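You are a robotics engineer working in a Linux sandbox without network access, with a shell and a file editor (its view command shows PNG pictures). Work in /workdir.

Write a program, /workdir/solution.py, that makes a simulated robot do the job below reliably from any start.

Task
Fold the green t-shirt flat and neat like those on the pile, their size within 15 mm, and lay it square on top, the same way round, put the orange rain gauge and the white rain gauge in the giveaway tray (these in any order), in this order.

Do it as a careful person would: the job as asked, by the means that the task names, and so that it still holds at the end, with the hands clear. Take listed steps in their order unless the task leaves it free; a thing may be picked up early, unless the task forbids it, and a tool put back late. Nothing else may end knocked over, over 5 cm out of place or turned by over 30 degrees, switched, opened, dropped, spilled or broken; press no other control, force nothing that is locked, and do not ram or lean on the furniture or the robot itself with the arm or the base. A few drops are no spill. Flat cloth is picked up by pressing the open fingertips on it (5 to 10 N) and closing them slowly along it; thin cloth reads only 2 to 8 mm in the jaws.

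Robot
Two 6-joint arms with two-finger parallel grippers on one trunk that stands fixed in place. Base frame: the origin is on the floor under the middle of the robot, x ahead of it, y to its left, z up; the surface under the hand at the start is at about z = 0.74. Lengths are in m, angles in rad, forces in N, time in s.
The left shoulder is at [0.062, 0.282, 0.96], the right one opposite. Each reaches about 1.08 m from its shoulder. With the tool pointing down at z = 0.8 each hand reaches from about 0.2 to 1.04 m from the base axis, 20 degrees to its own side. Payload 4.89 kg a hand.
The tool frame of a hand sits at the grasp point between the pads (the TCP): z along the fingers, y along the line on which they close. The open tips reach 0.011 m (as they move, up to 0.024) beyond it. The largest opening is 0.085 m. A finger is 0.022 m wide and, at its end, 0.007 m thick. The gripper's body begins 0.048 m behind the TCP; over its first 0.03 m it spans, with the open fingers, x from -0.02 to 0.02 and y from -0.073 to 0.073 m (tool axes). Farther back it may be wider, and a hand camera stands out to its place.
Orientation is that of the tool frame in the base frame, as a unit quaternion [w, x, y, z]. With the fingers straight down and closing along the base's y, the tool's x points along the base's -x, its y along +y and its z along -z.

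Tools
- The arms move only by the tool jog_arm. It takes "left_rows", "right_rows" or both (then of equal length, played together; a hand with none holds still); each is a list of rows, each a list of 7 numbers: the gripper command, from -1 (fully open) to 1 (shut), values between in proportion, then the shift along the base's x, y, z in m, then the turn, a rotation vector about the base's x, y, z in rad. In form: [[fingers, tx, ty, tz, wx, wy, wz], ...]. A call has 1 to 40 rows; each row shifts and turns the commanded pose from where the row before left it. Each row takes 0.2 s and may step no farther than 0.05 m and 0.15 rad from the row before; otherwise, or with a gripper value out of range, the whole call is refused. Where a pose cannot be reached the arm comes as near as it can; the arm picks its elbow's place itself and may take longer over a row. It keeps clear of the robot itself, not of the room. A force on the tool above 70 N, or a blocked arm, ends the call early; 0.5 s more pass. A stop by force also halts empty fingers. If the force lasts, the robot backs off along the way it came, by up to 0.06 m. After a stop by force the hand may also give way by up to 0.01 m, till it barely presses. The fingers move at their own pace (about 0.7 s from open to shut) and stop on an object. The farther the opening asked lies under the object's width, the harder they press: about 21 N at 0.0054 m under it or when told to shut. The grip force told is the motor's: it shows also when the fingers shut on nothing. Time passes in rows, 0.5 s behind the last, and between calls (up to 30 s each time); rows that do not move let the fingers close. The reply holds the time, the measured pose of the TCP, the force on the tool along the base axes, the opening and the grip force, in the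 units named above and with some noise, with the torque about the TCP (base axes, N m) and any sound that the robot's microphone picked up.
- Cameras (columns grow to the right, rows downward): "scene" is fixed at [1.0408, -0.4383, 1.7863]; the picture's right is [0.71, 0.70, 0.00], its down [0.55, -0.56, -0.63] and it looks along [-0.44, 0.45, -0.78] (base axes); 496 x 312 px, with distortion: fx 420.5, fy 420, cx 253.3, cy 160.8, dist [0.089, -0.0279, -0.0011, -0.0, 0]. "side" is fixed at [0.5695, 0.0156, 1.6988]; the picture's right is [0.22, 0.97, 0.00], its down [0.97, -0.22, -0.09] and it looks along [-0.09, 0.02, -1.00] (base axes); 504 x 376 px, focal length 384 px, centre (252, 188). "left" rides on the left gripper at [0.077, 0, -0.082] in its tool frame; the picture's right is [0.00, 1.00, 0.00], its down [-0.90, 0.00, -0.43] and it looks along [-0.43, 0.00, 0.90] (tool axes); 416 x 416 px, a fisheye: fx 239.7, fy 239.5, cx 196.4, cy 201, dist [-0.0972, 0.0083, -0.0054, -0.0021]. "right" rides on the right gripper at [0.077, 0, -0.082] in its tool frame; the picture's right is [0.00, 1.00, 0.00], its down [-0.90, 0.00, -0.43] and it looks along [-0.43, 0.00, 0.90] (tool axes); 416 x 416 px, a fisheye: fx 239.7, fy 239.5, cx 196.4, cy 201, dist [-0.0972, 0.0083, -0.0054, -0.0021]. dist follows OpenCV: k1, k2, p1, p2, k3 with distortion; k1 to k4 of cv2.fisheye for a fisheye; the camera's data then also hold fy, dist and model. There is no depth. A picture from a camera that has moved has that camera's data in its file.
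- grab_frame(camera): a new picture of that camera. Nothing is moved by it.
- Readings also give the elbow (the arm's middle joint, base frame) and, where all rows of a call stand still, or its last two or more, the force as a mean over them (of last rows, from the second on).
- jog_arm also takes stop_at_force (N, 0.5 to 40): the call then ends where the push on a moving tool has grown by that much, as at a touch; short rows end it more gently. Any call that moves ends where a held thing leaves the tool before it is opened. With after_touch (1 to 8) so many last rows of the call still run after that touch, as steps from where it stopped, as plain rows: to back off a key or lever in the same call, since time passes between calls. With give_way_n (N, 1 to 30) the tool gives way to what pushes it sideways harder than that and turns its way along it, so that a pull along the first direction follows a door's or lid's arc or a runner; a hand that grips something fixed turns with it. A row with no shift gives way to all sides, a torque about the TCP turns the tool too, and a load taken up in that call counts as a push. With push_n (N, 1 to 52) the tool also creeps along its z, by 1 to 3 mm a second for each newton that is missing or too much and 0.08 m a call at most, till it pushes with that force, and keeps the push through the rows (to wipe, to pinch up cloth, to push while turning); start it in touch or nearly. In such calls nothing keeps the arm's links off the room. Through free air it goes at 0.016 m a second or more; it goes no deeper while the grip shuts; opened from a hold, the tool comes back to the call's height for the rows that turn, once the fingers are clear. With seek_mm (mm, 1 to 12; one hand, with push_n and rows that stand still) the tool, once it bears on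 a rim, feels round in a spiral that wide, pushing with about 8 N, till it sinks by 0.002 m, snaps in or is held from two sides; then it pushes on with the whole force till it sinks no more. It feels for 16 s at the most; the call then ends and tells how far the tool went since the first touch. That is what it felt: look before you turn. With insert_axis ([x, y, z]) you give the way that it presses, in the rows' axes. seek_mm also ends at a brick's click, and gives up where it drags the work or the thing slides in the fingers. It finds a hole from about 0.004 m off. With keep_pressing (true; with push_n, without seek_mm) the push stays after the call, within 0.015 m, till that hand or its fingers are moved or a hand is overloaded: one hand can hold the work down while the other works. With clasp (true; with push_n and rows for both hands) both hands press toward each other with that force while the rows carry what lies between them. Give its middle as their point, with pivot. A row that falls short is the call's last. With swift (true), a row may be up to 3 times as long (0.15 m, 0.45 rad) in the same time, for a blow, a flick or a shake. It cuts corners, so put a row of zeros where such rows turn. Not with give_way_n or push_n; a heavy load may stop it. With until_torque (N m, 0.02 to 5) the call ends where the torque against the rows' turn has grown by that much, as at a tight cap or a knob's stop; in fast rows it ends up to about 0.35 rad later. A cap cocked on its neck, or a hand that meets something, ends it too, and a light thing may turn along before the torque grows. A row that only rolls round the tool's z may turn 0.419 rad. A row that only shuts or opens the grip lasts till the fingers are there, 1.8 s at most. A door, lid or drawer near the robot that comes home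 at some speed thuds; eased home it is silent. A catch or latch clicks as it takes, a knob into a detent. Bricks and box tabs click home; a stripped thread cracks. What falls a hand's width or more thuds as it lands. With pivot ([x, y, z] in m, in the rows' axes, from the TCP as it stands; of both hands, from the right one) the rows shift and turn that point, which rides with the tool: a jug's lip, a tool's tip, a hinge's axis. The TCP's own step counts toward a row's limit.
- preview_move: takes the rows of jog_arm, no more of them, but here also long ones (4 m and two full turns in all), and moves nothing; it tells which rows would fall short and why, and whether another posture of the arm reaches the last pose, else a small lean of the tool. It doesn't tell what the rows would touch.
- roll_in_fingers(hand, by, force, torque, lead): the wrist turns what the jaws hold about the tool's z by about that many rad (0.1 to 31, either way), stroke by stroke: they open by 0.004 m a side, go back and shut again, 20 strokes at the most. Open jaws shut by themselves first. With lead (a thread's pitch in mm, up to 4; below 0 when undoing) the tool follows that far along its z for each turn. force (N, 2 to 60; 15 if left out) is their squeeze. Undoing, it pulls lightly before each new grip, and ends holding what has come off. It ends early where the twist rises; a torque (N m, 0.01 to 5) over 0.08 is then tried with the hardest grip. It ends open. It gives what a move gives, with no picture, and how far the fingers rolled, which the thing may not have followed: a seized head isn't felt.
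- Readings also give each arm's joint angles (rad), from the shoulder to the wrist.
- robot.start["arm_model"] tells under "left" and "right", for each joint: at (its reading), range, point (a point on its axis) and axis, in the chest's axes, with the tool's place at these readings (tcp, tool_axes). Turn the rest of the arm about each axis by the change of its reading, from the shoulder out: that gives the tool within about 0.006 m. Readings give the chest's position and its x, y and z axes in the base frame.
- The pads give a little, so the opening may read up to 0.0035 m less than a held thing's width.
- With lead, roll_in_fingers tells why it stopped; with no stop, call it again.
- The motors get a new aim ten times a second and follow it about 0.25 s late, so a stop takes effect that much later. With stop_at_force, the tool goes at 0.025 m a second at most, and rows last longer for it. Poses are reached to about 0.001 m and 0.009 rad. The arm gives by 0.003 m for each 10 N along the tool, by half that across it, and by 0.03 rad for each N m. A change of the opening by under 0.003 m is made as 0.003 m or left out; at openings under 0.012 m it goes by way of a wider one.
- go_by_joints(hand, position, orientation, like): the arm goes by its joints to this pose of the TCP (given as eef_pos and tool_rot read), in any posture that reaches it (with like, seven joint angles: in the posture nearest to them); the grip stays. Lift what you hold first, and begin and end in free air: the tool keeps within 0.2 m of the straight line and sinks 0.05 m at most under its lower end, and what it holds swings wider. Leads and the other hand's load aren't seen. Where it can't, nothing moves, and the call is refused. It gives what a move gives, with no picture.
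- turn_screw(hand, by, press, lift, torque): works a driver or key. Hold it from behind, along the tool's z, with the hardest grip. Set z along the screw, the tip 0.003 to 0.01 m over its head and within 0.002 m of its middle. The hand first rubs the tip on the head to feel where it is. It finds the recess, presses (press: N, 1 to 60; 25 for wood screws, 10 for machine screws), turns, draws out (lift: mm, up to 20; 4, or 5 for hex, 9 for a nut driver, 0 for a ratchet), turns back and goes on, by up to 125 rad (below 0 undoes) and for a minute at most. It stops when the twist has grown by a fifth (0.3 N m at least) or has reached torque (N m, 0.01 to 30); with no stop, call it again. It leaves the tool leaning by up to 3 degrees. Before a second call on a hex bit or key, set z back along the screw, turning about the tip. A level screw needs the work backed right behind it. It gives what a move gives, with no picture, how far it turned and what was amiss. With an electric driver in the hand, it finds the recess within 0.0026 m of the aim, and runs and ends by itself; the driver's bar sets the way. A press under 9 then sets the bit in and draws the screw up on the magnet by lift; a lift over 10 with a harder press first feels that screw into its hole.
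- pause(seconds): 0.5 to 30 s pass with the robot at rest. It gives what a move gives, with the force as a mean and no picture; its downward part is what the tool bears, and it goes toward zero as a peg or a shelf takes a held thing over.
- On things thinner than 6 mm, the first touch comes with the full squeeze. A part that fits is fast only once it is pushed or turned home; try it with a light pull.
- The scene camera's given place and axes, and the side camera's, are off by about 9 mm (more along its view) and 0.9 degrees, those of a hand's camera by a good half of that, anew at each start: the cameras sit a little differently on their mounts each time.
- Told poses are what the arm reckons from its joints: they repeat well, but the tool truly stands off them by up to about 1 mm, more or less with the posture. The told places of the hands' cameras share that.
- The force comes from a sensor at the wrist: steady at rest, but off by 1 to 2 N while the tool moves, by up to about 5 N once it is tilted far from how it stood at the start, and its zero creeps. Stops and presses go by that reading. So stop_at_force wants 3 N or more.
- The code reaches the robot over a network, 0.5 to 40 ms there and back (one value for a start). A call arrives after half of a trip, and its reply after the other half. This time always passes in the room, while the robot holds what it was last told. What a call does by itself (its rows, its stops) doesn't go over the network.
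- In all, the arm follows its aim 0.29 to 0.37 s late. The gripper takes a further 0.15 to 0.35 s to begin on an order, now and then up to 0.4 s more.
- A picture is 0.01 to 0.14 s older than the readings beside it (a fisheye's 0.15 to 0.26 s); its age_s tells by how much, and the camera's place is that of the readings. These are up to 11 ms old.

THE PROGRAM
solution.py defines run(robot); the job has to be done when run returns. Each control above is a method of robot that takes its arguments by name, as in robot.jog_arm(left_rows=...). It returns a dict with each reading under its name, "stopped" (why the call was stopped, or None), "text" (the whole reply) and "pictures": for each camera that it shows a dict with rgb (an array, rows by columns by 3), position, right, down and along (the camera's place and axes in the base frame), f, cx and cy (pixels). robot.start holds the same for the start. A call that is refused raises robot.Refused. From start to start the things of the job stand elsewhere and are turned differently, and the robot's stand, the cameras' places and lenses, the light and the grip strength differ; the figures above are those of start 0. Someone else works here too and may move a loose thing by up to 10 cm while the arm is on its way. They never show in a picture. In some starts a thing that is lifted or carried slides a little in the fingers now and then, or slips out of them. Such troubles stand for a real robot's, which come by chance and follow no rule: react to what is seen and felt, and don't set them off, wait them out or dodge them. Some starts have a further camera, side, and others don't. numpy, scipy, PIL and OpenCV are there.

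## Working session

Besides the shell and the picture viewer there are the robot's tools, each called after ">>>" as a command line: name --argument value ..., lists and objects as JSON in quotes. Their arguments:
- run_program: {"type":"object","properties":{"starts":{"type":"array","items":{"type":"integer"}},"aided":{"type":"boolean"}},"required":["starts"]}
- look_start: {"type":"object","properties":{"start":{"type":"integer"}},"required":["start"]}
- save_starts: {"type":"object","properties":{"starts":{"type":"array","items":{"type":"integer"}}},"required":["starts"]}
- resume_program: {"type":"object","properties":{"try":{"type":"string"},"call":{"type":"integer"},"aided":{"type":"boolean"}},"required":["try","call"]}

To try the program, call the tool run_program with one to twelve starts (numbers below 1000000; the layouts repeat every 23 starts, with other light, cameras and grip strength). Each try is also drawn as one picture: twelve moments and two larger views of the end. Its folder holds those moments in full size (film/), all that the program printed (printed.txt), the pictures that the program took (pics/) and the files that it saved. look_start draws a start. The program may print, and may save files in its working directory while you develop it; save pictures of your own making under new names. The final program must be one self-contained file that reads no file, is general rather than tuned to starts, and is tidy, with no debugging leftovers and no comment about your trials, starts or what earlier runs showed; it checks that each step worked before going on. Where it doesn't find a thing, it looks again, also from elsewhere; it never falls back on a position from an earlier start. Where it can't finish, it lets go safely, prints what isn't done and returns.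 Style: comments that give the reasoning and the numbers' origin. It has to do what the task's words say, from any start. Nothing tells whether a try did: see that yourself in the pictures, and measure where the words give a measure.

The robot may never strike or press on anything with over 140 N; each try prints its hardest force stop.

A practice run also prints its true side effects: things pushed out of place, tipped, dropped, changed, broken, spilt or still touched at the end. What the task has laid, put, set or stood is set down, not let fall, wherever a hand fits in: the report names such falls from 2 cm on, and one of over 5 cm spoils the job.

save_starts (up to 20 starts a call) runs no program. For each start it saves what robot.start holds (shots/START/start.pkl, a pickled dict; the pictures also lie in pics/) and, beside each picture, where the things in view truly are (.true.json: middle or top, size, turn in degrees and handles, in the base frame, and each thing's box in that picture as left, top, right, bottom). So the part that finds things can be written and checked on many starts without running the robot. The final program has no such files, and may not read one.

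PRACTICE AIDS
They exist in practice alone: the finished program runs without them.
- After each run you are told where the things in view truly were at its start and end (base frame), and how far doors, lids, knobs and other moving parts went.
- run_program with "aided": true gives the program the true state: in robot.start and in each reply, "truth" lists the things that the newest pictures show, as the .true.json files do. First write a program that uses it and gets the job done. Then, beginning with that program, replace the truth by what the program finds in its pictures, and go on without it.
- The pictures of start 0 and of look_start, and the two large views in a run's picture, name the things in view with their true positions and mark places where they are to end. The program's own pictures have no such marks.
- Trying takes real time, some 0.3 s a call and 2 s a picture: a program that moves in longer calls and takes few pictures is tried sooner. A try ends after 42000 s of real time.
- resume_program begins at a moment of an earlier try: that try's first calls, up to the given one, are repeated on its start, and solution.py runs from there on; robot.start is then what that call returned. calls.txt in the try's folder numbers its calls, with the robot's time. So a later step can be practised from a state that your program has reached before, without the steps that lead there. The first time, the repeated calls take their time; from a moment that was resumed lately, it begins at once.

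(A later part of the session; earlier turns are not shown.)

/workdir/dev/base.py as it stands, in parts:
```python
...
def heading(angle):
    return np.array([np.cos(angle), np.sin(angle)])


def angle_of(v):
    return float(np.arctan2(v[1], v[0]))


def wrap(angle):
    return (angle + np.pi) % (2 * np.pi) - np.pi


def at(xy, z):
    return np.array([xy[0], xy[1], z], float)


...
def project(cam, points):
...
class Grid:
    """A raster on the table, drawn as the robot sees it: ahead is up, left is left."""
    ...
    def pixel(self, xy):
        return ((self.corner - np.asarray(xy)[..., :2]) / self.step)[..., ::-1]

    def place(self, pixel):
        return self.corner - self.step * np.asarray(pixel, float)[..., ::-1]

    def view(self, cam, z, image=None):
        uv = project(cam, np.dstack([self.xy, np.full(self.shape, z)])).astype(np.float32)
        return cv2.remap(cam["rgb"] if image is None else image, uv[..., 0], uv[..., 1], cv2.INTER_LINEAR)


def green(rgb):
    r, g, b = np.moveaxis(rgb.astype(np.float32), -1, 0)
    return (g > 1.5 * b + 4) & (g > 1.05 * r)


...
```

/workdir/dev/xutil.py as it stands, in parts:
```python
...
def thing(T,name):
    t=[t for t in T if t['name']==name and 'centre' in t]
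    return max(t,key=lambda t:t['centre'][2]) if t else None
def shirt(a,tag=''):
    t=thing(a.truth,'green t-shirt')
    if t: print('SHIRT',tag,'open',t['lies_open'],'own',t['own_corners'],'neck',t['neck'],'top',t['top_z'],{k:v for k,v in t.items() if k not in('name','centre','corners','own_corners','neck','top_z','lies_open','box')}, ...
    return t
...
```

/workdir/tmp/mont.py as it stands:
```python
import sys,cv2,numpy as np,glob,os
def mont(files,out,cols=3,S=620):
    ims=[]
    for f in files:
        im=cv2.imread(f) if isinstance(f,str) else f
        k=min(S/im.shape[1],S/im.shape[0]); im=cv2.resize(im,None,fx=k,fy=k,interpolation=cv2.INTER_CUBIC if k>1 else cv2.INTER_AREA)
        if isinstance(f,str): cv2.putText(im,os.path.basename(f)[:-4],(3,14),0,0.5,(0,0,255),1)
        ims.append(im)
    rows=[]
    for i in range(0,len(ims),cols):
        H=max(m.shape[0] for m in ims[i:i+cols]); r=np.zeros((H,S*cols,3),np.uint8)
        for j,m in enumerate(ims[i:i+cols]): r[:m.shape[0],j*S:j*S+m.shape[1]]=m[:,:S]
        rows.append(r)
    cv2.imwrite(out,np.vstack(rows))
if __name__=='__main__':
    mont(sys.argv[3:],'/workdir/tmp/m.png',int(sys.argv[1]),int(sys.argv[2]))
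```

>>> run_program --starts '[0,2,5,7,8,10,12,14,17,19,20,22]' --aided true

```text
start 0: the program ran to its end; ended at 39 s after 42 calls; force stops 0; side effects: none; picture: runs/013_start0/film.png
truly, at the start (base frame, m): green t-shirt middle [0.683, -0.087, 0.766], its own corners (two of the hem, then the upper outer ends) [[0.625, -0.099, 0.746], [0.659, -0.058, 0.742], [0.687, -0.122, 0.741], [0.709, 0.057, 0.747]], the middle of its top edge [0.73, -0.057, 0.742], 21% lying open; orange rain gauge middle [0.677, 0.161, 0.788], turned 152.0 degrees; giveaway tray top [0.5, 0.247, 0.744], turned -96.0 degrees; white rain gauge middle [0.75, 0.267, 0.788], turned 128.0 degrees; giveaway tray middle [0.5, 0.247, 0.76], turned -96.0 degrees; folded green t-shirt middle [0.652, -0.527, 0.792], turned -67.0 degrees; folded green t-shirt middle [0.655, -0.521, 0.771], turned -66.0 degrees; folded green t-shirt middle [0.653, -0.528, 0.75], turned -69.0 degrees
truly, at the end (base frame, m): green t-shirt middle [0.683, -0.087, 0.766], its own corners (two of the hem, then the upper outer ends) [[0.625, -0.099, 0.746], [0.659, -0.058, 0.742], [0.687, -0.122, 0.741], [0.709, 0.057, 0.747]], the middle of its top edge [0.73, -0.057, 0.742], 21% lying open; orange rain gauge middle [0.677, 0.161, 0.788], turned 152.0 degrees; giveaway tray top [0.5, 0.247, 0.744], turned -96.0 degrees; white rain gauge middle [0.75, 0.267, 0.788], turned 128.0 degrees; giveaway tray middle [0.5, 0.247, 0.76], turned -96.0 degrees; folded green t-shirt middle [0.652, -0.527, 0.792], turned -67.0 degrees; folded green t-shirt middle [0.655, -0.521, 0.771], turned -66.0 degrees; folded green t-shirt middle [0.653, -0.528, 0.75], turned -69.0 degrees

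start 2: the program ran to its end; ended at 41 s after 42 calls; force stops 0; side effects: none; picture: runs/013_start2/film.png
truly, at the start (base frame, m): green t-shirt middle [0.826, -0.377, 0.766], its own corners (two of the hem, then the upper outer ends) [[0.784, -0.418, 0.746], [0.791, -0.365, 0.742], [0.848, -0.404, 0.741], [0.771, -0.241, 0.747]], the middle of its top edge [0.849, -0.326, 0.742], 20% lying open; orange rain gauge middle [0.942, 0.064, 0.788], turned -45.0 degrees; giveaway tray top [0.768, 0.021, 0.744], turned -89.0 degrees; white rain gauge middle [0.899, -0.088, 0.788], turned -13.0 degrees; giveaway tray middle [0.768, 0.021, 0.76], turned -89.0 degrees
truly, at the end (base frame, m): green t-shirt middle [0.826, -0.377, 0.766], its own corners (two of the hem, then the upper outer ends) [[0.784, -0.418, 0.746], [0.791, -0.365, 0.742], [0.848, -0.404, 0.741], [0.771, -0.241, 0.747]], the middle of its top edge [0.849, -0.326, 0.742], 20% lying open; orange rain gauge middle [0.942, 0.064, 0.788], turned -45.0 degrees; giveaway tray top [0.768, 0.021, 0.744], turned -89.0 degrees; white rain gauge middle [0.899, -0.088, 0.788], turned -13.0 degrees; giveaway tray middle [0.768, 0.021, 0.76], turned -89.0 degrees

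start 5: the program ran to its end; ended at 40 s after 42 calls; force stops 0; side effects: none; picture: runs/013_start5/film.png
truly, at the start (base frame, m): green t-shirt middle [0.924, -0.192, 0.766], its own corners (two of the hem, then the upper outer ends) [[0.865, -0.201, 0.746], [0.901, -0.162, 0.742], [0.925, -0.227, 0.741], [0.957, -0.05, 0.747]], the middle of its top edge [0.972, -0.164, 0.742], 20% lying open; orange rain gauge middle [0.752, 0.37, 0.788], turned -165.0 degrees; giveaway tray top [0.766, 0.077, 0.744], turned -77.0 degrees; white rain gauge middle [0.922, 0.323, 0.788], turned -155.0 degrees
truly, at the end (base frame, m): green t-shirt middle [0.924, -0.192, 0.766], its own corners (two of the hem, then the upper outer ends) [[0.865, -0.201, 0.746], [0.901, -0.162, 0.742], [0.925, -0.227, 0.741], [0.957, -0.05, 0.747]], the middle of its top edge [0.972, -0.164, 0.742], 20% lying open; orange rain gauge middle [0.752, 0.37, 0.788], turned -165.0 degrees; giveaway tray top [0.766, 0.077, 0.744], turned -77.0 degrees; white rain gauge middle [0.922, 0.323, 0.788], turned -155.0 degrees; giveaway tray middle [0.766, 0.077, 0.76], turned -77.0 degrees

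start 7: the program ran to its end; ended at 41 s after 42 calls; force stops 0; side effects: none; picture: runs/013_start7/film.png
truly, at the start (base frame, m): green t-shirt middle [0.602, -0.242, 0.766], its own corners (two of the hem, then the upper outer ends) [[0.559, -0.283, 0.746], [0.567, -0.23, 0.742], [0.623, -0.27, 0.741], [0.55, -0.106, 0.747]], the middle of its top edge [0.626, -0.192, 0.742], 20% lying open; orange rain gauge middle [0.621, 0.075, 0.788], turned 48.0 degrees; giveaway tray top [0.47, 0.036, 0.744], turned -98.0 degrees; white rain gauge middle [0.797, 0.162, 0.788], turned 124.0 degrees; folded green t-shirt middle [0.596, -0.582, 0.792], turned -110.0 degrees; folded green t-shirt middle [0.602, -0.582, 0.771], turned -109.0 degrees; folded green t-shirt middle [0.594, -0.583, 0.75], turned -112.0 degrees; giveaway tray middle [0.47, 0.036, 0.76], turned -98.0 degrees
truly, at the end (base frame, m): green t-shirt middle [0.602, -0.242, 0.766], its own corners (two of the hem, then the upper outer ends) [[0.559, -0.283, 0.746], [0.567, -0.23, 0.742], [0.623, -0.27, 0.741], [0.55, -0.106, 0.747]], the middle of its top edge [0.626, -0.192, 0.742], 20% lying open; orange rain gauge middle [0.621, 0.075, 0.788], turned 48.0 degrees; giveaway tray top [0.47, 0.036, 0.744], turned -98.0 degrees; white rain gauge middle [0.797, 0.162, 0.788], turned 124.0 degrees; giveaway tray middle [0.47, 0.036, 0.76], turned -98.0 degrees; folded green t-shirt middle [0.596, -0.582, 0.792], turned -110.0 degrees; folded green t-shirt middle [0.602, -0.582, 0.771], turned -109.0 degrees; folded green t-shirt middle [0.594, -0.583, 0.75], turned -112.0 degrees

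start 8: the program ran to its end; ended at 37 s after 40 calls; force stops 0; side effects: none; picture: runs/013_start8/film.png
truly, at the start (base frame, m): green t-shirt middle [0.48, -0.209, 0.766], its own corners (two of the hem, then the upper outer ends) [[0.425, -0.232, 0.746], [0.451, -0.185, 0.742], [0.489, -0.243, 0.741], [0.479, -0.063, 0.747]], the middle of its top edge [0.52, -0.171, 0.742], 20% lying open; orange rain gauge middle [0.666, -0.016, 0.788], turned -6.0 degrees; giveaway tray top [0.501, 0.221, 0.744], turned 179.0 degrees; white rain gauge middle [0.566, -0.039, 0.788], turned 158.0 degrees; giveaway tray middle [0.501, 0.221, 0.76], turned 179.0 degrees; brochure box middle [0.845, 0.27, 0.785], turned -86.0 degrees; sticker box middle [0.845, 0.05, 0.765], turned -97.0 degrees
truly, at the end (base frame, m): green t-shirt middle [0.48, -0.209, 0.766], its own corners (two of the hem, then the upper outer ends) [[0.425, -0.232, 0.746], [0.451, -0.185, 0.742], [0.489, -0.243, 0.741], [0.479, -0.063, 0.747]], the middle of its top edge [0.52, -0.171, 0.742], 20% lying open; orange rain gauge middle [0.666, -0.016, 0.788], turned -6.0 degrees; giveaway tray top [0.501, 0.221, 0.744], turned 179.0 degrees; white rain gauge middle [0.566, -0.039, 0.788], turned 158.0 degrees; giveaway tray middle [0.501, 0.221, 0.76], turned 179.0 degrees; brochure box middle [0.845, 0.27, 0.785], turned -86.0 degrees; sticker box middle [0.845, 0.05, 0.765], turned -97.0 degrees; folded green t-shirt middle [0.466, -0.72, 0.792], turned -67.0 degrees

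start 10: the program ran to its end; ended at 38 s after 40 calls; force stops 0; side effects: none; picture: runs/013_start10/film.png
truly, at the start (base frame, m): green t-shirt middle [0.453, 0.086, 0.766], its own corners (two of the hem, then the upper outer ends) [[0.405, 0.051, 0.746], [0.419, 0.102, 0.742], [0.47, 0.056, 0.741], [0.416, 0.228, 0.747]], the middle of its top edge [0.482, 0.133, 0.742], 20% lying open; orange rain gauge middle [0.525, 0.214, 0.788], turned -180.0 degrees; giveaway tray top [0.353, 0.317, 0.744], turned -111.0 degrees; white rain gauge middle [0.644, 0.336, 0.788], turned -29.0 degrees; giveaway tray middle [0.353, 0.317, 0.76], turned -111.0 degrees; brochure box middle [0.845, 0.57, 0.785], turned -86.0 degrees; folded green t-shirt middle [0.469, -0.315, 0.792], turned -69.0 degrees; sticker box middle [0.845, 0.35, 0.765], turned -97.0 degrees
truly, at the end (base frame, m): green t-shirt middle [0.453, 0.086, 0.766], its own corners (two of the hem, then the upper outer ends) [[0.405, 0.051, 0.746], [0.419, 0.102, 0.742], [0.47, 0.056, 0.741], [0.416, 0.228, 0.747]], the middle of its top edge [0.482, 0.133, 0.742], 20% lying open; orange rain gauge middle [0.525, 0.214, 0.788], turned -180.0 degrees; giveaway tray top [0.353, 0.317, 0.744], turned -111.0 degrees; white rain gauge middle [0.644, 0.336, 0.788], turned -29.0 degrees; giveaway tray middle [0.353, 0.317, 0.76], turned -111.0 degrees; folded green t-shirt middle [0.469, -0.315, 0.792], turned -69.0 degrees; folded green t-shirt middle [0.472, -0.309, 0.771], turned -68.0 degrees

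start 12: the program ran to its end; ended at 39 s after 42 calls; force stops 0; side effects: none; picture: runs/013_start12/film.png
truly, at the start (base frame, m): green t-shirt middle [0.75, -0.275, 0.766], its own corners (two of the hem, then the upper outer ends) [[0.702, -0.309, 0.746], [0.717, -0.258, 0.742], [0.767, -0.305, 0.741], [0.717, -0.133, 0.747]], the middle of its top edge [0.781, -0.229, 0.742], 20% lying open; orange rain gauge middle [0.811, 0.266, 0.788], turned 112.0 degrees; giveaway tray top [0.607, 0.152, 0.744], turned -80.0 degrees; white rain gauge middle [0.776, -0.007, 0.788], turned 111.0 degrees
truly, at the end (base frame, m): green t-shirt middle [0.75, -0.275, 0.766], its own corners (two of the hem, then the upper outer ends) [[0.702, -0.309, 0.746], [0.717, -0.258, 0.742], [0.767, -0.305, 0.741], [0.717, -0.133, 0.747]], the middle of its top edge [0.781, -0.229, 0.742], 20% lying open; orange rain gauge middle [0.811, 0.266, 0.788], turned 112.0 degrees; giveaway tray top [0.607, 0.152, 0.744], turned -80.0 degrees; white rain gauge middle [0.776, -0.007, 0.788], turned 111.0 degrees; giveaway tray middle [0.607, 0.152, 0.76], turned -80.0 degrees

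start 14: the program ran to its end; ended at 38 s after 40 calls; force stops 0; side effects: none; picture: runs/013_start14/film.png
truly, at the start (base frame, m): green t-shirt middle [0.557, -0.315, 0.766], its own corners (two of the hem, then the upper outer ends) [[0.499, -0.329, 0.746], [0.533, -0.287, 0.742], [0.562, -0.349, 0.741], [0.579, -0.17, 0.747]], the middle of its top edge [0.603, -0.283, 0.742], 21% lying open; orange rain gauge middle [0.699, 0.017, 0.788], turned 21.0 degrees; giveaway tray top [0.472, -0.028, 0.744], turned -143.0 degrees; white rain gauge middle [0.466, 0.199, 0.788], turned 102.0 degrees; giveaway tray middle [0.472, -0.028, 0.76], turned -143.0 degrees; folded green t-shirt middle [0.504, -0.647, 0.792], turned -68.0 degrees; folded green t-shirt middle [0.507, -0.641, 0.771], turned -66.0 degrees
truly, at the end (base frame, m): green t-shirt middle [0.557, -0.315, 0.766], its own corners (two of the hem, then the upper outer ends) [[0.499, -0.329, 0.746], [0.533, -0.287, 0.742], [0.562, -0.349, 0.741], [0.579, -0.17, 0.747]], the middle of its top edge [0.603, -0.283, 0.742], 21% lying open; orange rain gauge middle [0.699, 0.017, 0.788], turned 21.0 degrees; giveaway tray top [0.472, -0.028, 0.744], turned -143.0 degrees; white rain gauge middle [0.466, 0.199, 0.788], turned 102.0 degrees; giveaway tray middle [0.472, -0.028, 0.76], turned -143.0 degrees; folded green t-shirt middle [0.504, -0.647, 0.792], turned -68.0 degrees; folded green t-shirt middle [0.507, -0.641, 0.771], turned -66.0 degrees; folded green t-shirt middle [0.504, -0.647, 0.75], turned -69.0 degrees

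start 17: the program ran to its end; ended at 39 s after 42 calls; force stops 0; side effects: none; picture: runs/013_start17/film.png
truly, at the start (base frame, m): green t-shirt middle [0.518, -0.363, 0.766], its own corners (two of the hem, then the upper outer ends) [[0.468, -0.396, 0.746], [0.486, -0.345, 0.742], [0.534, -0.394, 0.741], [0.49, -0.22, 0.747]], the middle of its top edge [0.551, -0.318, 0.742], 20% lying open; orange rain gauge middle [0.696, 0.056, 0.788], turned 91.0 degrees; giveaway tray top [0.415, 0.051, 0.744], turned 144.0 degrees; white rain gauge middle [0.679, 0.145, 0.788], turned -158.0 degrees; giveaway tray middle [0.415, 0.051, 0.76], turned 144.0 degrees; brochure box middle [0.895, 0.22, 0.785], turned -86.0 degrees; sticker box middle [0.895, 0.0, 0.765], turned -97.0 degrees
truly, at the end (base frame, m): green t-shirt middle [0.518, -0.363, 0.766], its own corners (two of the hem, then the upper outer ends) [[0.468, -0.396, 0.746], [0.486, -0.345, 0.742], [0.534, -0.394, 0.741], [0.49, -0.22, 0.747]], the middle of its top edge [0.551, -0.318, 0.742], 20% lying open; orange rain gauge middle [0.696, 0.056, 0.788], turned 91.0 degrees; giveaway tray top [0.415, 0.051, 0.744], turned 144.0 degrees; white rain gauge middle [0.679, 0.145, 0.788], turned -158.0 degrees; giveaway tray middle [0.415, 0.051, 0.76], turned 144.0 degrees

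start 19: the program ran to its end; ended at 39 s after 42 calls; force stops 0; side effects: none; picture: runs/013_start19/film.png
truly, at the start (base frame, m): green t-shirt middle [0.951, -0.34, 0.766], its own corners (two of the hem, then the upper outer ends) [[0.909, -0.382, 0.746], [0.916, -0.329, 0.742], [0.973, -0.367, 0.741], [0.894, -0.205, 0.747]], the middle of its top edge [0.974, -0.289, 0.742], 20% lying open; orange rain gauge middle [0.792, 0.138, 0.788], turned -138.0 degrees; giveaway tray top [0.813, -0.059, 0.744], turned 168.0 degrees; white rain gauge middle [0.901, 0.107, 0.788], turned -134.0 degrees; giveaway tray middle [0.813, -0.059, 0.76], turned 168.0 degrees
truly, at the end (base frame, m): green t-shirt middle [0.951, -0.34, 0.766], its own corners (two of the hem, then the upper outer ends) [[0.909, -0.382, 0.746], [0.916, -0.329, 0.742], [0.973, -0.367, 0.741], [0.894, -0.205, 0.747]], the middle of its top edge [0.974, -0.289, 0.742], 20% lying open; orange rain gauge middle [0.731, 0.095, 0.788], turned -136.0 degrees; giveaway tray top [0.813, -0.059, 0.744], turned 168.0 degrees; white rain gauge middle [0.901, 0.107, 0.788], turned -134.0 degrees; giveaway tray middle [0.813, -0.059, 0.76], turned 168.0 degrees

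start 20: the program ran to its end; ended at 39 s after 42 calls; force stops 0; side effects: none; picture: runs/013_start20/film.png
truly, at the start (base frame, m): green t-shirt middle [0.891, 0.088, 0.766], its own corners (two of the hem, then the upper outer ends) [[0.841, 0.055, 0.746], [0.858, 0.106, 0.742], [0.907, 0.057, 0.741], [0.863, 0.231, 0.747]], the middle of its top edge [0.923, 0.133, 0.742], 20% lying open; orange rain gauge middle [0.773, 0.302, 0.788], turned 61.0 degrees; giveaway tray top [0.725, 0.464, 0.744], turned -90.0 degrees; white rain gauge middle [0.917, 0.445, 0.788], turned 84.0 degrees; giveaway tray middle [0.725, 0.464, 0.76], turned -90.0 degrees
truly, at the end (base frame, m): green t-shirt middle [0.891, 0.088, 0.766], its own corners (two of the hem, then the upper outer ends) [[0.841, 0.055, 0.746], [0.858, 0.106, 0.742], [0.907, 0.057, 0.741], [0.863, 0.231, 0.747]], the middle of its top edge [0.923, 0.133, 0.742], 20% lying open; orange rain gauge middle [0.773, 0.302, 0.788], turned 61.0 degrees; giveaway tray top [0.725, 0.464, 0.744], turned -90.0 degrees; white rain gauge middle [0.917, 0.445, 0.788], turned 84.0 degrees; giveaway tray middle [0.725, 0.464, 0.76], turned -90.0 degrees

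start 22: the program ran to its end; ended at 40 s after 42 calls; force stops 0; side effects: none; picture: runs/013_start22/film.png
truly, at the start (base frame, m): green t-shirt middle [0.833, -0.377, 0.766], its own corners (two of the hem, then the upper outer ends) [[0.775, -0.389, 0.746], [0.809, -0.348, 0.742], [0.837, -0.412, 0.741], [0.859, -0.233, 0.747]], the middle of its top edge [0.88, -0.347, 0.742], 21% lying open; orange rain gauge middle [0.892, -0.004, 0.788], turned -154.0 degrees; giveaway tray top [0.729, -0.016, 0.744], turned 48.0 degrees; white rain gauge middle [0.789, 0.174, 0.788], turned 153.0 degrees
truly, at the end (base frame, m): green t-shirt middle [0.833, -0.377, 0.766], its own corners (two of the hem, then the upper outer ends) [[0.775, -0.389, 0.746], [0.809, -0.348, 0.742], [0.837, -0.412, 0.741], [0.859, -0.233, 0.747]], the middle of its top edge [0.88, -0.347, 0.742], 21% lying open; orange rain gauge middle [0.892, -0.004, 0.788], turned -154.0 degrees; giveaway tray top [0.729, -0.016, 0.744], turned 48.0 degrees; white rain gauge middle [0.789, 0.174, 0.788], turned 153.0 degrees; giveaway tray middle [0.729, -0.016, 0.76], turned 48.0 degrees
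```

```bash
cd /workdir; cat > dev/see.py <<'EOF'
from base import *
from scipy import ndimage
from scipy.optimize import least_squares
TABLE = 0.74
AXES = ("right", "down", "along")


def chroma(rgb):
    """Shares of red, green and blue, which shadows hardly change."""
    rgb = cv2.GaussianBlur(rgb.astype(np.float32), (0, 0), 0.8) + 3
    return np.moveaxis(rgb / rgb.sum(-1, keepdims=True), -1, 0)


def blobs(mask, least=1):
    """The connected parts of a mask, largest first."""
    labels, count = ndimage.label(mask)
    sizes = np.bincount(labels.ravel())[1:]
    return [labels == k + 1 for k in np.argsort(-sizes) if sizes[k] >= least]


def around(xy, radius, step):
    return Grid(xy[0] - radius, xy[0] + radius, xy[1] - radius, xy[1] + radius, step)


def prints(grid, view):
    """The dark drop prints that lie inside green cloth, as masks."""
    cloth = green(view)
    r, g, b = chroma(view)
    return blobs(ndimage.binary_fill_holes(cloth) & (b > 0.5 * (np.median(b[cloth]) + 0.45)),
                 0.0012 / grid.step ** 2) if cloth.any() else []


def drop_mark(cam, xy, z):
    """Middle and heading of the drop print near xy; the drop's point shows the way to the collar."""
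    grid = around(xy, 0.1, 0.001)
    found = prints(grid, grid.view(cam, z))
    if not found:
        return None
    points = grid.xy[found[0]]
    middle = points.mean(0)
    axis = np.linalg.svd(points - middle, full_matrices=False)[2][0]
    return middle, axis * np.sign(np.sum(((points - middle) @ axis) ** 3)), len(points)


def remounted(cam, error):
    """The camera shifted and turned by an error that is given along its own axes."""
    axes = np.array([cam[k] for k in AXES]).T
    turned = axes @ Rotation.from_rotvec(error[3:]).as_matrix()
    return {**cam, "position": cam["position"] + axes @ error[:3], **dict(zip(AXES, turned.T))}


def fit_mount(sightings, guess):
    """Mount error of a hand camera and the place of one mark, from the mark's pixels in many poses."""
    def misfit(x):
        pixels = [project(remounted(cam, x[:6]), x[6:]) - pixel for cam, pixel in sightings]
        return np.concatenate([np.ravel(pixels) / 0.3, x[:3] / 0.005, x[3:6] / 0.009])
    fit = least_squares(misfit, np.r_[np.zeros(6), guess], loss="soft_l1", f_scale=2, x_scale=0.01)
    return fit.x[:6], fit.x[6:], 0.3 * np.sqrt(np.mean(fit.fun[:-6] ** 2))
EOF
cat > tmp/p.py <<'EOF'
import pickle,sys,glob
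sys.path[:0]=['dev','tmp']
from xutil import *
from see import *
from mont import mont
L=pickle.load(open('dev/layouts.pkl','rb')); I=[]
for k in (0, 2, 5, 7, 8, 10, 12, 14, 17, 19, 20, 22):
    D=pickle.load(open(f'runs/013_start{k}/out.pkl','rb')); t=thing(L[k],'folded green t-shirt'); c=np.array(t['centre']); u=heading(np.radians(t['yaw']+90)); n=np.array([-u[1],u[0]])
    cams=[v[0] for n_,v in D.items() if n_.startswith('cal')]
    e=np.zeros(6); P=at(c,0.8)
    for it in range(2):
        S=[];A=[];N=[]
        for cam in cams:
            cc=remounted(cam,e); m=drop_mark(cc,P[:2],P[2])
            if m: S.append((cam,project(cc,at(m[0],P[2])))); A.append(np.degrees(wrap(angle_of(m[1])-angle_of(u)))); N.append(m[2])
        e,P,r=fit_mount(S,P)
    print(k,len(S),len(cams),(e[:3]*1e3).round(1),np.degrees(e[3:]).round(2),'rms %.2f'%r,'mark',(1e3*np.array([(P-c)[:2]@u,(P-c)[:2]@n,P[2]])).round(1),'ang',np.round([np.median(A),np.std(A)],1),int(np.median(N)))
    pickle.dump(e,open(f'runs/013_start{k}/e.pkl','wb'))
    if k in(0,7,19):
        for cam in cams: I.append(around(c,0.17,0.001).view(remounted(cam,e),P[2])[...,::-1].copy())
        I+=[I[0]*0]*(10-len(cams))
mont(I,'tmp/m.png',10,195)
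EOF
python tmp/p.py
```

```text
0 10 10 [ 6.8 -3.5 -2.8] [-0.28  0.65 -0.2 ] rms 0.20 mark [-25.9   5.5 795.2] ang [1.  0.7] 2406
2 10 10 [ 2.6 -0.3 -4.1] [-0.29 -0.01 -0.44] rms 0.25 mark [-26.4   5.7 794.6] ang [1.2 0.5] 2484
5 10 10 [ 5.8  1.2 10.3] [ 0.09  0.29 -0.17] rms 0.36 mark [-27.    4.8 795.3] ang [1.7 0.3] 2328
7 10 10 [ 4.4 -2.2 -2.8] [-0.24  0.4  -0.38] rms 0.26 mark [-27.7   4.5 795.6] ang [1.2 0.4] 2426
8 9 9 [-0.5  3.8 -5.9] [-0.22  0.14 -0.18] rms 0.21 mark [-26.8   5.8 794.9] ang [0.8 0.7] 2353
10 9 9 [ 4.5  3.3 -6.9] [ 0.33  0.11 -0.35] rms 0.21 mark [-27.4   4.9 795.2] ang [1.5 0.5] 2264
12 10 10 [ 3.5  3.4 -4.4] [0.47 0.37 0.18] rms 0.19 mark [-26.5   5.3 795.2] ang [0.8 0.8] 2368
14 9 9 [ 2.5  2.2 -8.1] [-0.08  0.2  -0.25] rms 0.12 mark [-27.5   5.5 795. ] ang [1.4 0.7] 2413
17 10 10 [-0.2 -7.2  9.2] [-0.28 -0.14 -0.17] rms 0.25 mark [-27.2   4.9 795. ] ang [1.4 0.7] 2344
19 10 10 [ 3.  -5.7  5.1] [-0.16  0.47  0.11] rms 0.22 mark [-26.2   5.  794. ] ang [1.2 0.8] 2400
20 10 10 [ 0.5 -3.  -5.4] [-0.04 -0.19 -0.51] rms 0.24 mark [-32.    9.6 795.9] ang [0.1 0.5] 2457
22 10 10 [ 0.3 -0.7  2.8] [ 0.59  0.06 -0.12] rms 0.26 mark [-27.6   5.2 795.9] ang [2.3 0.5] 2340
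```

```bash
cd /workdir; cat > tmp/p.py <<'EOF'
import pickle,sys,glob
sys.path[:0]=['dev','tmp']
from xutil import *
from see import *
from mont import mont
L=pickle.load(open('dev/layouts.pkl','rb')); I=[]
for k in (0,7,12):
    D=pickle.load(open(f'runs/013_start{k}/out.pkl','rb')); t=thing(L[k],'folded green t-shirt'); c=np.array(t['centre'])[:2]; u=heading(np.radians(t['yaw']+90)); n=np.array([-u[1],u[0]])
    e=pickle.load(open(f'runs/013_start{k}/e.pkl','rb')); G=Grid(-.16,.16,-.16,.16,0.0005); P=G.xy.copy(); G.xy=c+P[...,:1]*u+P[...,1:]*n
    cams=[remounted(v[0],e) for n_,v in D.items() if n_.startswith('cal')]
    V=np.array([G.view(cam,0.792) for cam in cams]); im=np.median(V,0).astype('u1')[...,::-1].copy()
    hull=np.all([green(v)|(v.max(-1)<70)|(np.linalg.norm(P,axis=-1)<0.09) for v in V],0); Q=P[blobs(hull)[0]]; print(Q.min(0),Q.max(0))
    cv2.rectangle(im,tuple(int(x) for x in G.pixel([.122,.1075])),tuple(int(x) for x in G.pixel([-.122,-.1075])),(0,0,255),1); I.append(im)
mont(I,'tmp/m.png',3,640); I=[]
for k in (0,2,8,17,19):
    D=pickle.load(open(f'runs/013_start{k}/out.pkl','rb'))
    for n in('orange','white','giveaway'):
        for tag in('hi','lo'): I.append(D[n+tag][0]['rgb'][...,::-1].copy())
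mont(I,'tmp/m2.png',6,325)
EOF
python tmp/p.py
```

```text
[-0.115 -0.105] [0.113 0.102]
[-0.118 -0.105] [0.111 0.1  ]
[-0.115 -0.105] [0.112 0.101]
```

View /workdir/tmp/m.png

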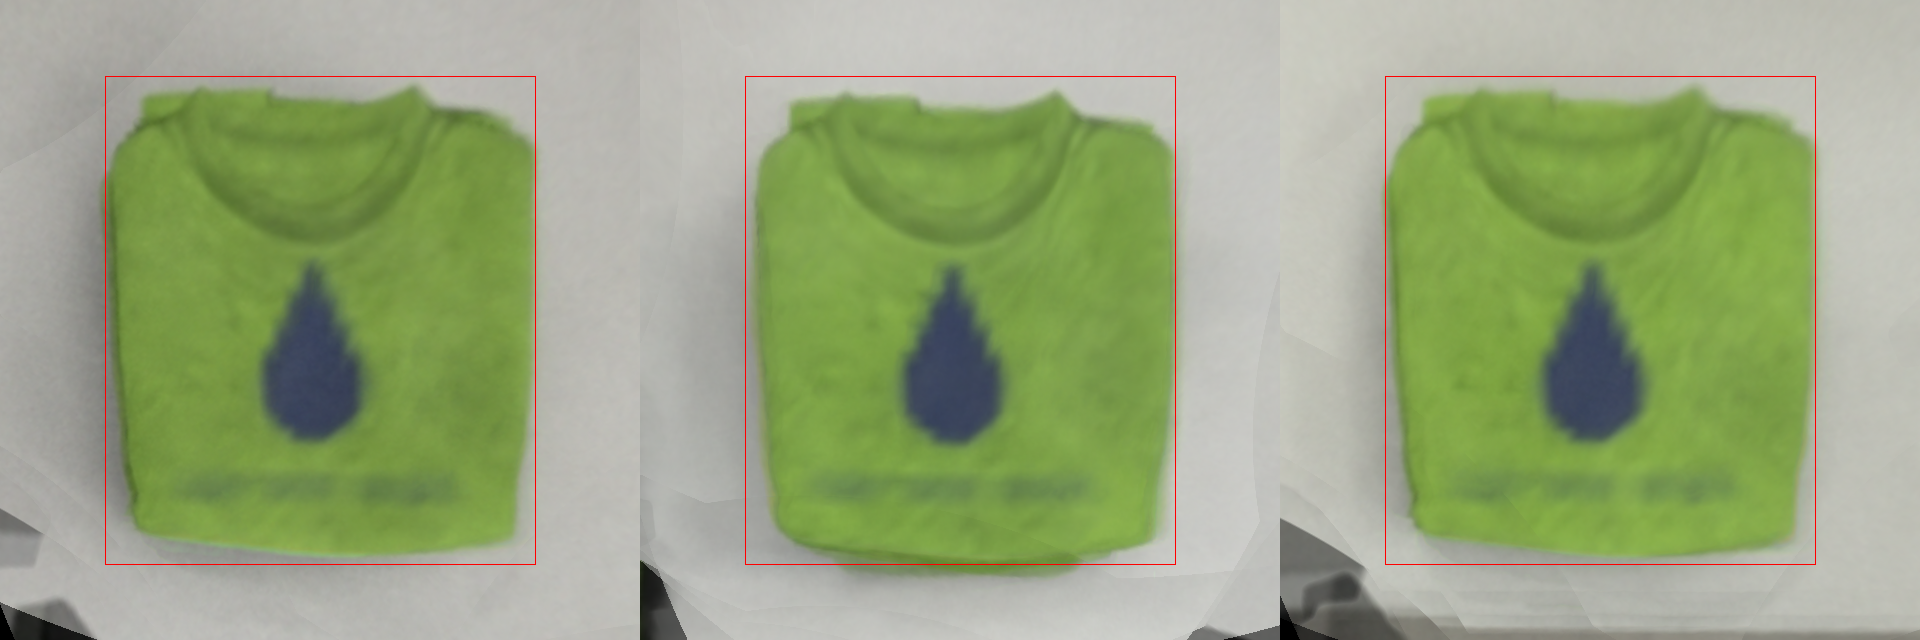

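View /workdir/tmp/m2.png

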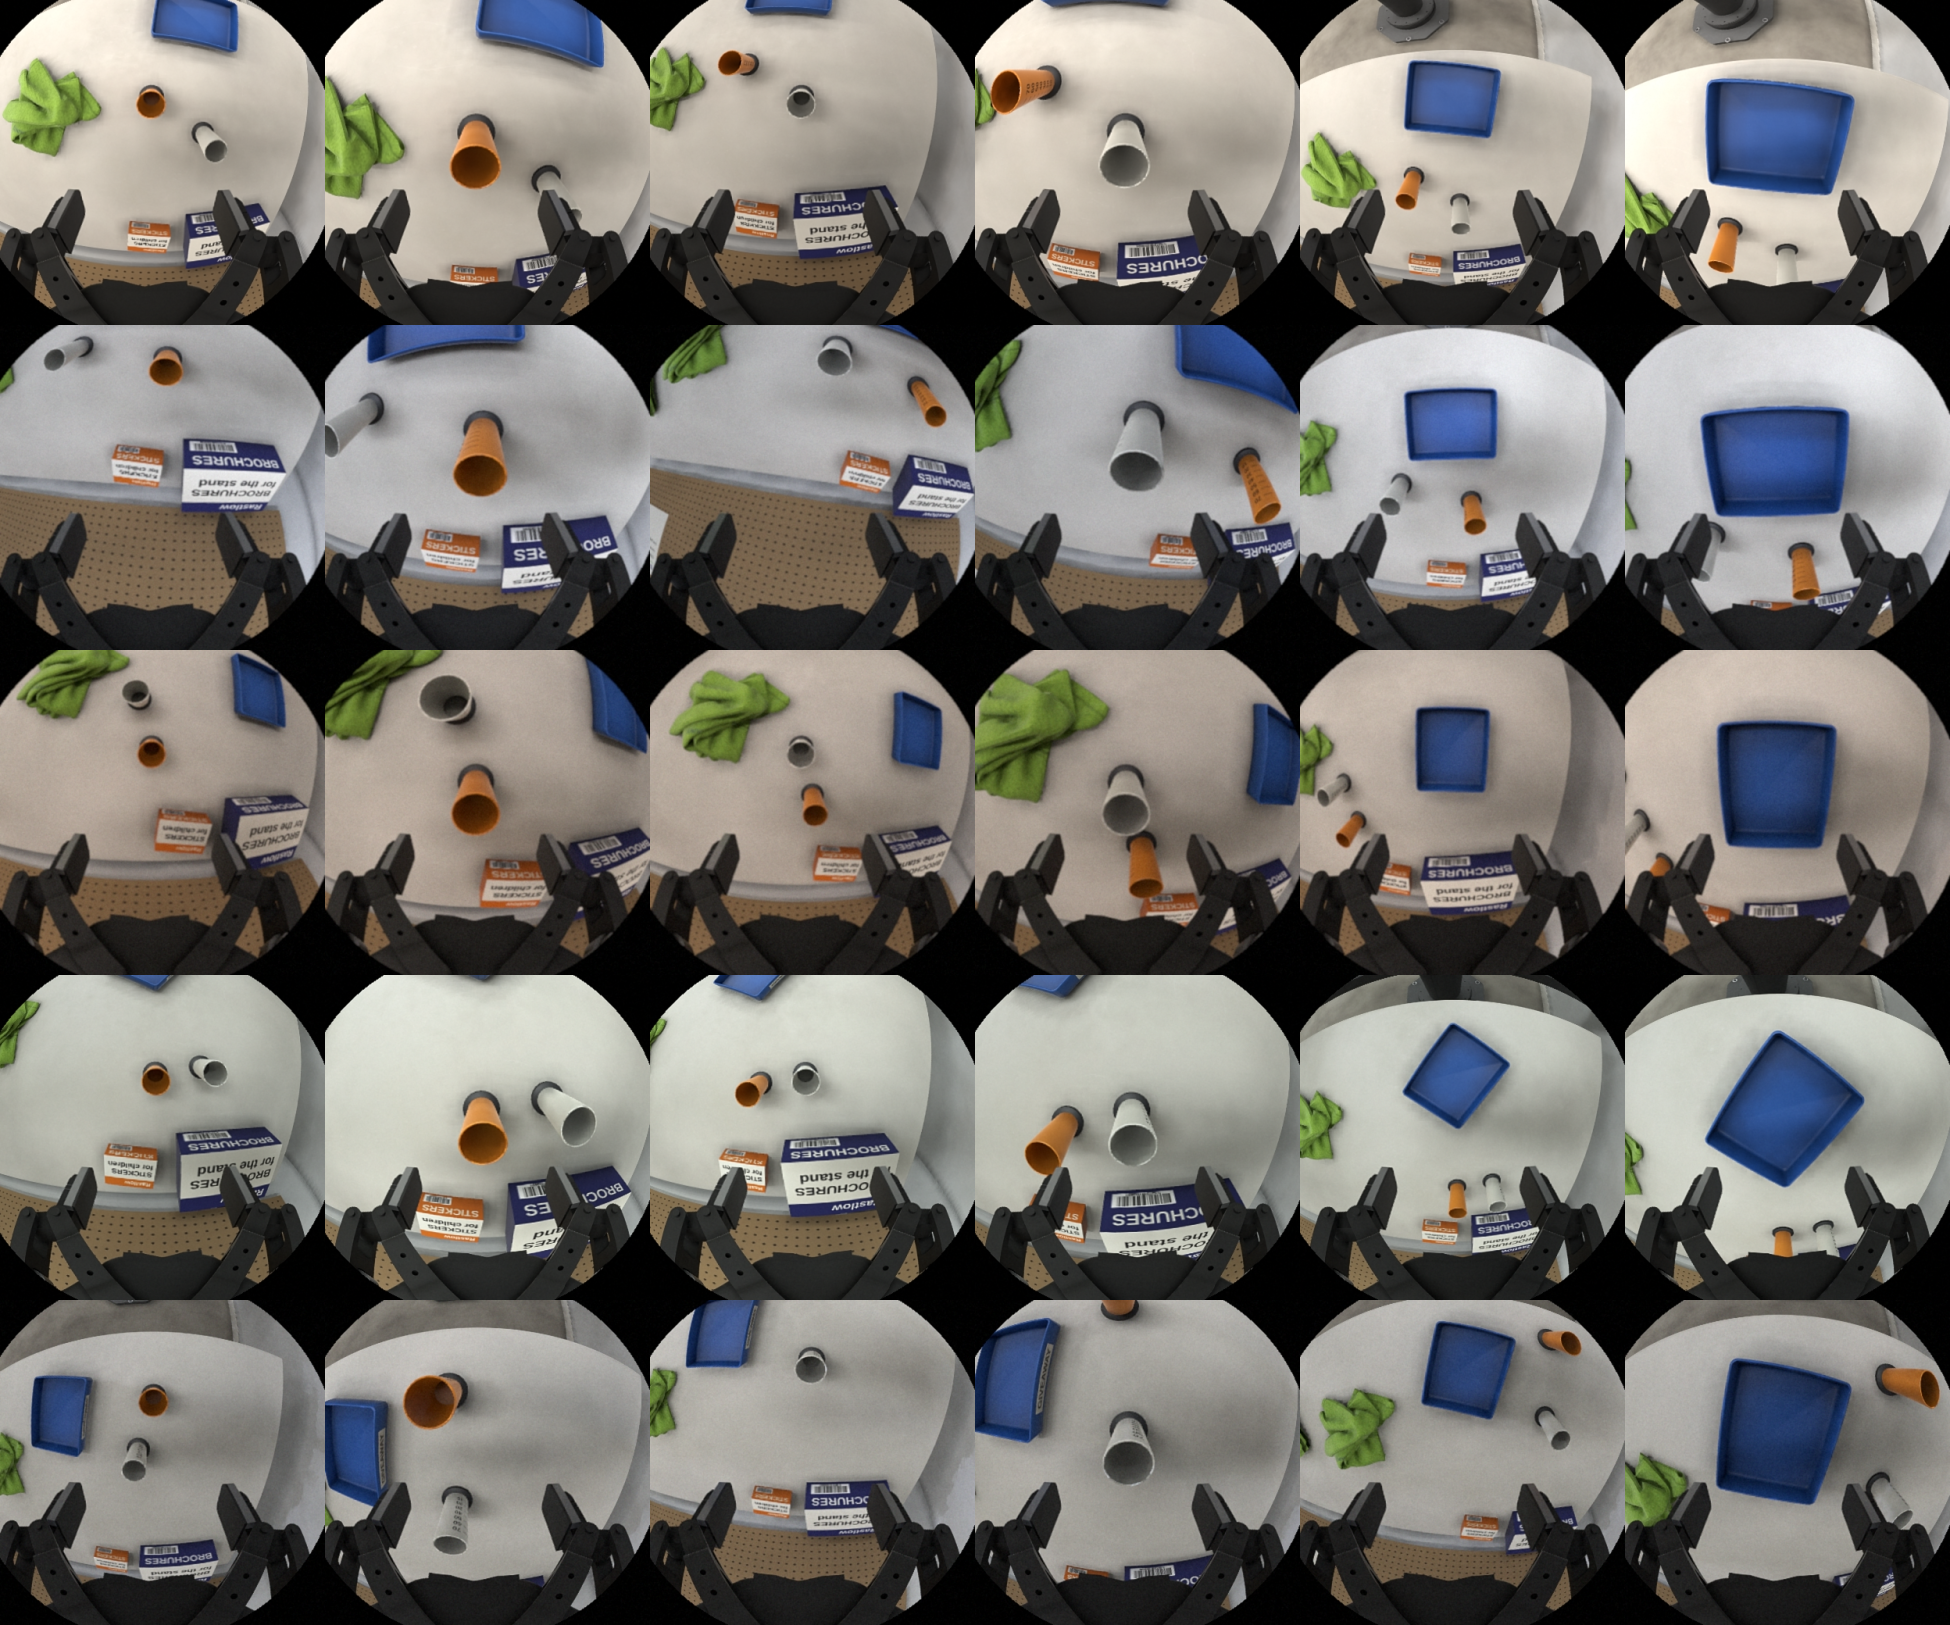

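```bash
cd /workdir; cat >> dev/see.py <<'EOF'


def cx(xy):
    return xy[..., 0] + 1j * xy[..., 1]


def vec(z):
    return np.stack([np.real(z), np.imag(z)], -1)


def resampled(points, step):
    """A closed polygon (complex numbers) as points at equal steps."""
    points = np.append(points, points[0])
    run = np.r_[0, np.cumsum(np.abs(np.diff(points)))]
    return np.interp(np.arange(0, run[-1] - step / 2, step), run, points)


# The flat shirt as complex numbers: real toward the collar, imaginary to its left, 0 between the collar's points.
HALF_OUTLINE = np.array([-0.019, -0.014 + 0.03j, 0.058j, -0.05 + 0.149j, -0.135 + 0.265j, -0.213 + 0.195j,
                         -0.197 + 0.167j, -0.478 + 0.168j])
SHOULDER, SLEEVE_TIP, HEM_CORNER = HALF_OUTLINE[[3, 4, 7]]
STEP = 0.002
PATTERN = resampled(np.r_[HALF_OUTLINE, HALF_OUTLINE[:0:-1].conj()], STEP)
# Stretches of that outline, by distance along it from the neck.
COLLAR_PIECE, SLEEVE_PIECE, HEM_PIECE = (-0.14, 0.14), (0.04, 0.38), (0.6, 0.83)


def mirrored(point, side):
    return point.real + 1j * side * point.imag


def cloth_mask(view):
    """Green cloth with its print; the edge lies halfway between the table's colour and the cloth's."""
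    sure = green(view)
    if sure.sum() < 50:
        return sure
    _, g, b = np.moveaxis(view.astype(np.float32), -1, 0)
    tint = cv2.GaussianBlur(g - b, (0, 0), 0.8)
    rim = ndimage.binary_dilation(sure, iterations=12) & ~ndimage.binary_dilation(sure, iterations=6)
    edge = tint > 0.5 * (np.median(tint[sure]) + np.median(tint[rim]))
    mask = sure | (edge & ndimage.binary_dilation(sure, iterations=4))
    return ndimage.binary_fill_holes(ndimage.binary_opening(mask))


class Shape:
    """The shirt as seen from above: its points, its outline and its print."""

    def __init__(self, grid, view, mask):
        self.grid, self.view, self.mask = grid, view, mask
        self.points = cx(grid.xy[mask])
        self.middle, self.area = self.points.mean(), len(self.points) * grid.step ** 2
        contour = max(cv2.findContours(mask.astype(np.uint8), cv2.RETR_EXTERNAL, cv2.CHAIN_APPROX_NONE)[0], key=len)
        line = ndimage.gaussian_filter1d(grid.place(contour[:, 0]), 1.5, axis=0, mode="wrap")
        self.line = resampled(cx(line), STEP)
        drops = [d for d in prints(grid, view) if (d & mask).any()]
        self.drop = cx(grid.xy[drops[0]]).mean() if drops else None

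    def matches(self, piece, side=1):
        """Origin, turn and misfit of the pattern with that piece laid on each stretch of the outline."""
        first, last = sorted(int(round(side * end / STEP)) for end in piece)
        part = PATTERN[np.arange(first, last) % len(PATTERN)]
        windows = self.line[(np.arange(len(self.line))[:, None] + np.arange(len(part))) % len(self.line)]
        middles, shape = windows.mean(1), part - part.mean()
        turns = (windows - middles[:, None]) @ shape.conj()
        turns /= np.abs(turns)
        misfit = np.sqrt(np.mean(np.abs(windows - middles[:, None] - turns[:, None] * shape) ** 2, 1))
        return middles - turns * part.mean(), turns, misfit

    def collar(self):
        origins, turns, misfit = self.matches(COLLAR_PIECE)
        k = np.argmin(misfit)
        return origins[k], turns[k], misfit[k]

    def hem(self, side, origin, turn):
        """The hem's corner on that side, near where the collar says that it should be."""
        origins, turns, misfit = self.matches(HEM_PIECE, side)
        corner = mirrored(HEM_CORNER, side)
        corners = origins + turns * corner
        off = np.abs(np.abs(corners - origin) - abs(corner))
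        misfit = misfit + 0.1 * np.maximum(off - 0.03, 0) + 0.1 * np.maximum(np.abs(np.angle(turns / turn)) - 0.45, 0)
        k = np.argmin(misfit)
        return origins[k], turns[k], misfit[k]

    def sleeve(self):
        """The side of the flattest sleeve, and the pattern's place by it."""
        found = []
        for side in (1, -1):
            origins, turns, misfit = self.matches(SLEEVE_PIECE, side)
            k = np.argmin(misfit)
            found.append((side, origins[k], turns[k], misfit[k]))
        return min(found, key=lambda f: f[3])

    def tip(self, way):
        """The farthest point that way, and the way from it into the cloth."""
        tip = self.line[np.argmax((self.line / way).real)]
        inward = self.points[np.abs(self.points - tip) < 0.04].mean() - tip
        return tip, inward / abs(inward)
EOF
cat > dev/dbg.py <<'EOF'
from see import *
def draw(s,t=None,extra=()):
    v=s.view.copy(); G=s.grid; px=lambda z:np.round(G.pixel(vec(np.asarray(z)))).astype(np.int32)
    o,r,m=s.collar(); txt='c%.1f'%(m*1e3)
    def piece(o,r,p,side,col):
        a,b=sorted(int(round(side*e/STEP)) for e in p); cv2.polylines(v,[px(o+r*PATTERN[np.arange(a,b)%len(PATTERN)])],False,col,1)
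    piece(o,r,COLLAR_PIECE,1,(255,0,0))
    for side in(1,-1):
        o2,r2,m=s.hem(side,o,r); txt+=' h%.1f'%(m*1e3)
        if m<0.008: piece(o2,r2,HEM_PIECE,side,(0,0,255))
    side,o2,r2,m=s.sleeve(); txt+=' s%d:%.1f A%.3f %s'%(side,m*1e3,s.area,'F' if s.drop is not None else '')
    if m<0.008: piece(o2,r2,SLEEVE_PIECE,side,(255,0,255))
    if t:
        for p,n in zip(t['own_corners']+[t['neck']],'ABDCN'): q=tuple(int(k) for k in G.pixel(p)); cv2.putText(v,n,q,0,0.4,(255,0,0),1); cv2.circle(v,q,2,(255,0,0),-1)
    for z in extra: cv2.circle(v,tuple(int(k) for k in px(z)),3,(255,255,255),1)
    cv2.putText(v,txt,(5,v.shape[0]-8),0,0.6,(255,255,0),2)
    return v
EOF
cat > tmp/p.py <<'EOF'
import pickle,sys,glob
sys.path[:0]=['dev','tmp']
from xutil import *
from dbg import *
from mont import mont
I=[]
for f in sorted(glob.glob('runs/012_start*/c*_diag.pkl'))+sorted(glob.glob('runs/012_start*/c*_flat.pkl')):
    cam,t=pickle.load(open(f,'rb')); G=Grid(0.3,0.95,-0.4,0.35,0.0015); v=G.view(cam,0.744); s=Shape(G,v,blobs(cloth_mask(v))[0])
    I.append(draw(s,t)[...,::-1].copy())
mont(I,'tmp/m.png',5,390)
EOF
time python tmp/p.py
```

```text
real	0m1.218s
user	0m2.046s
sys	0m0.163s
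```

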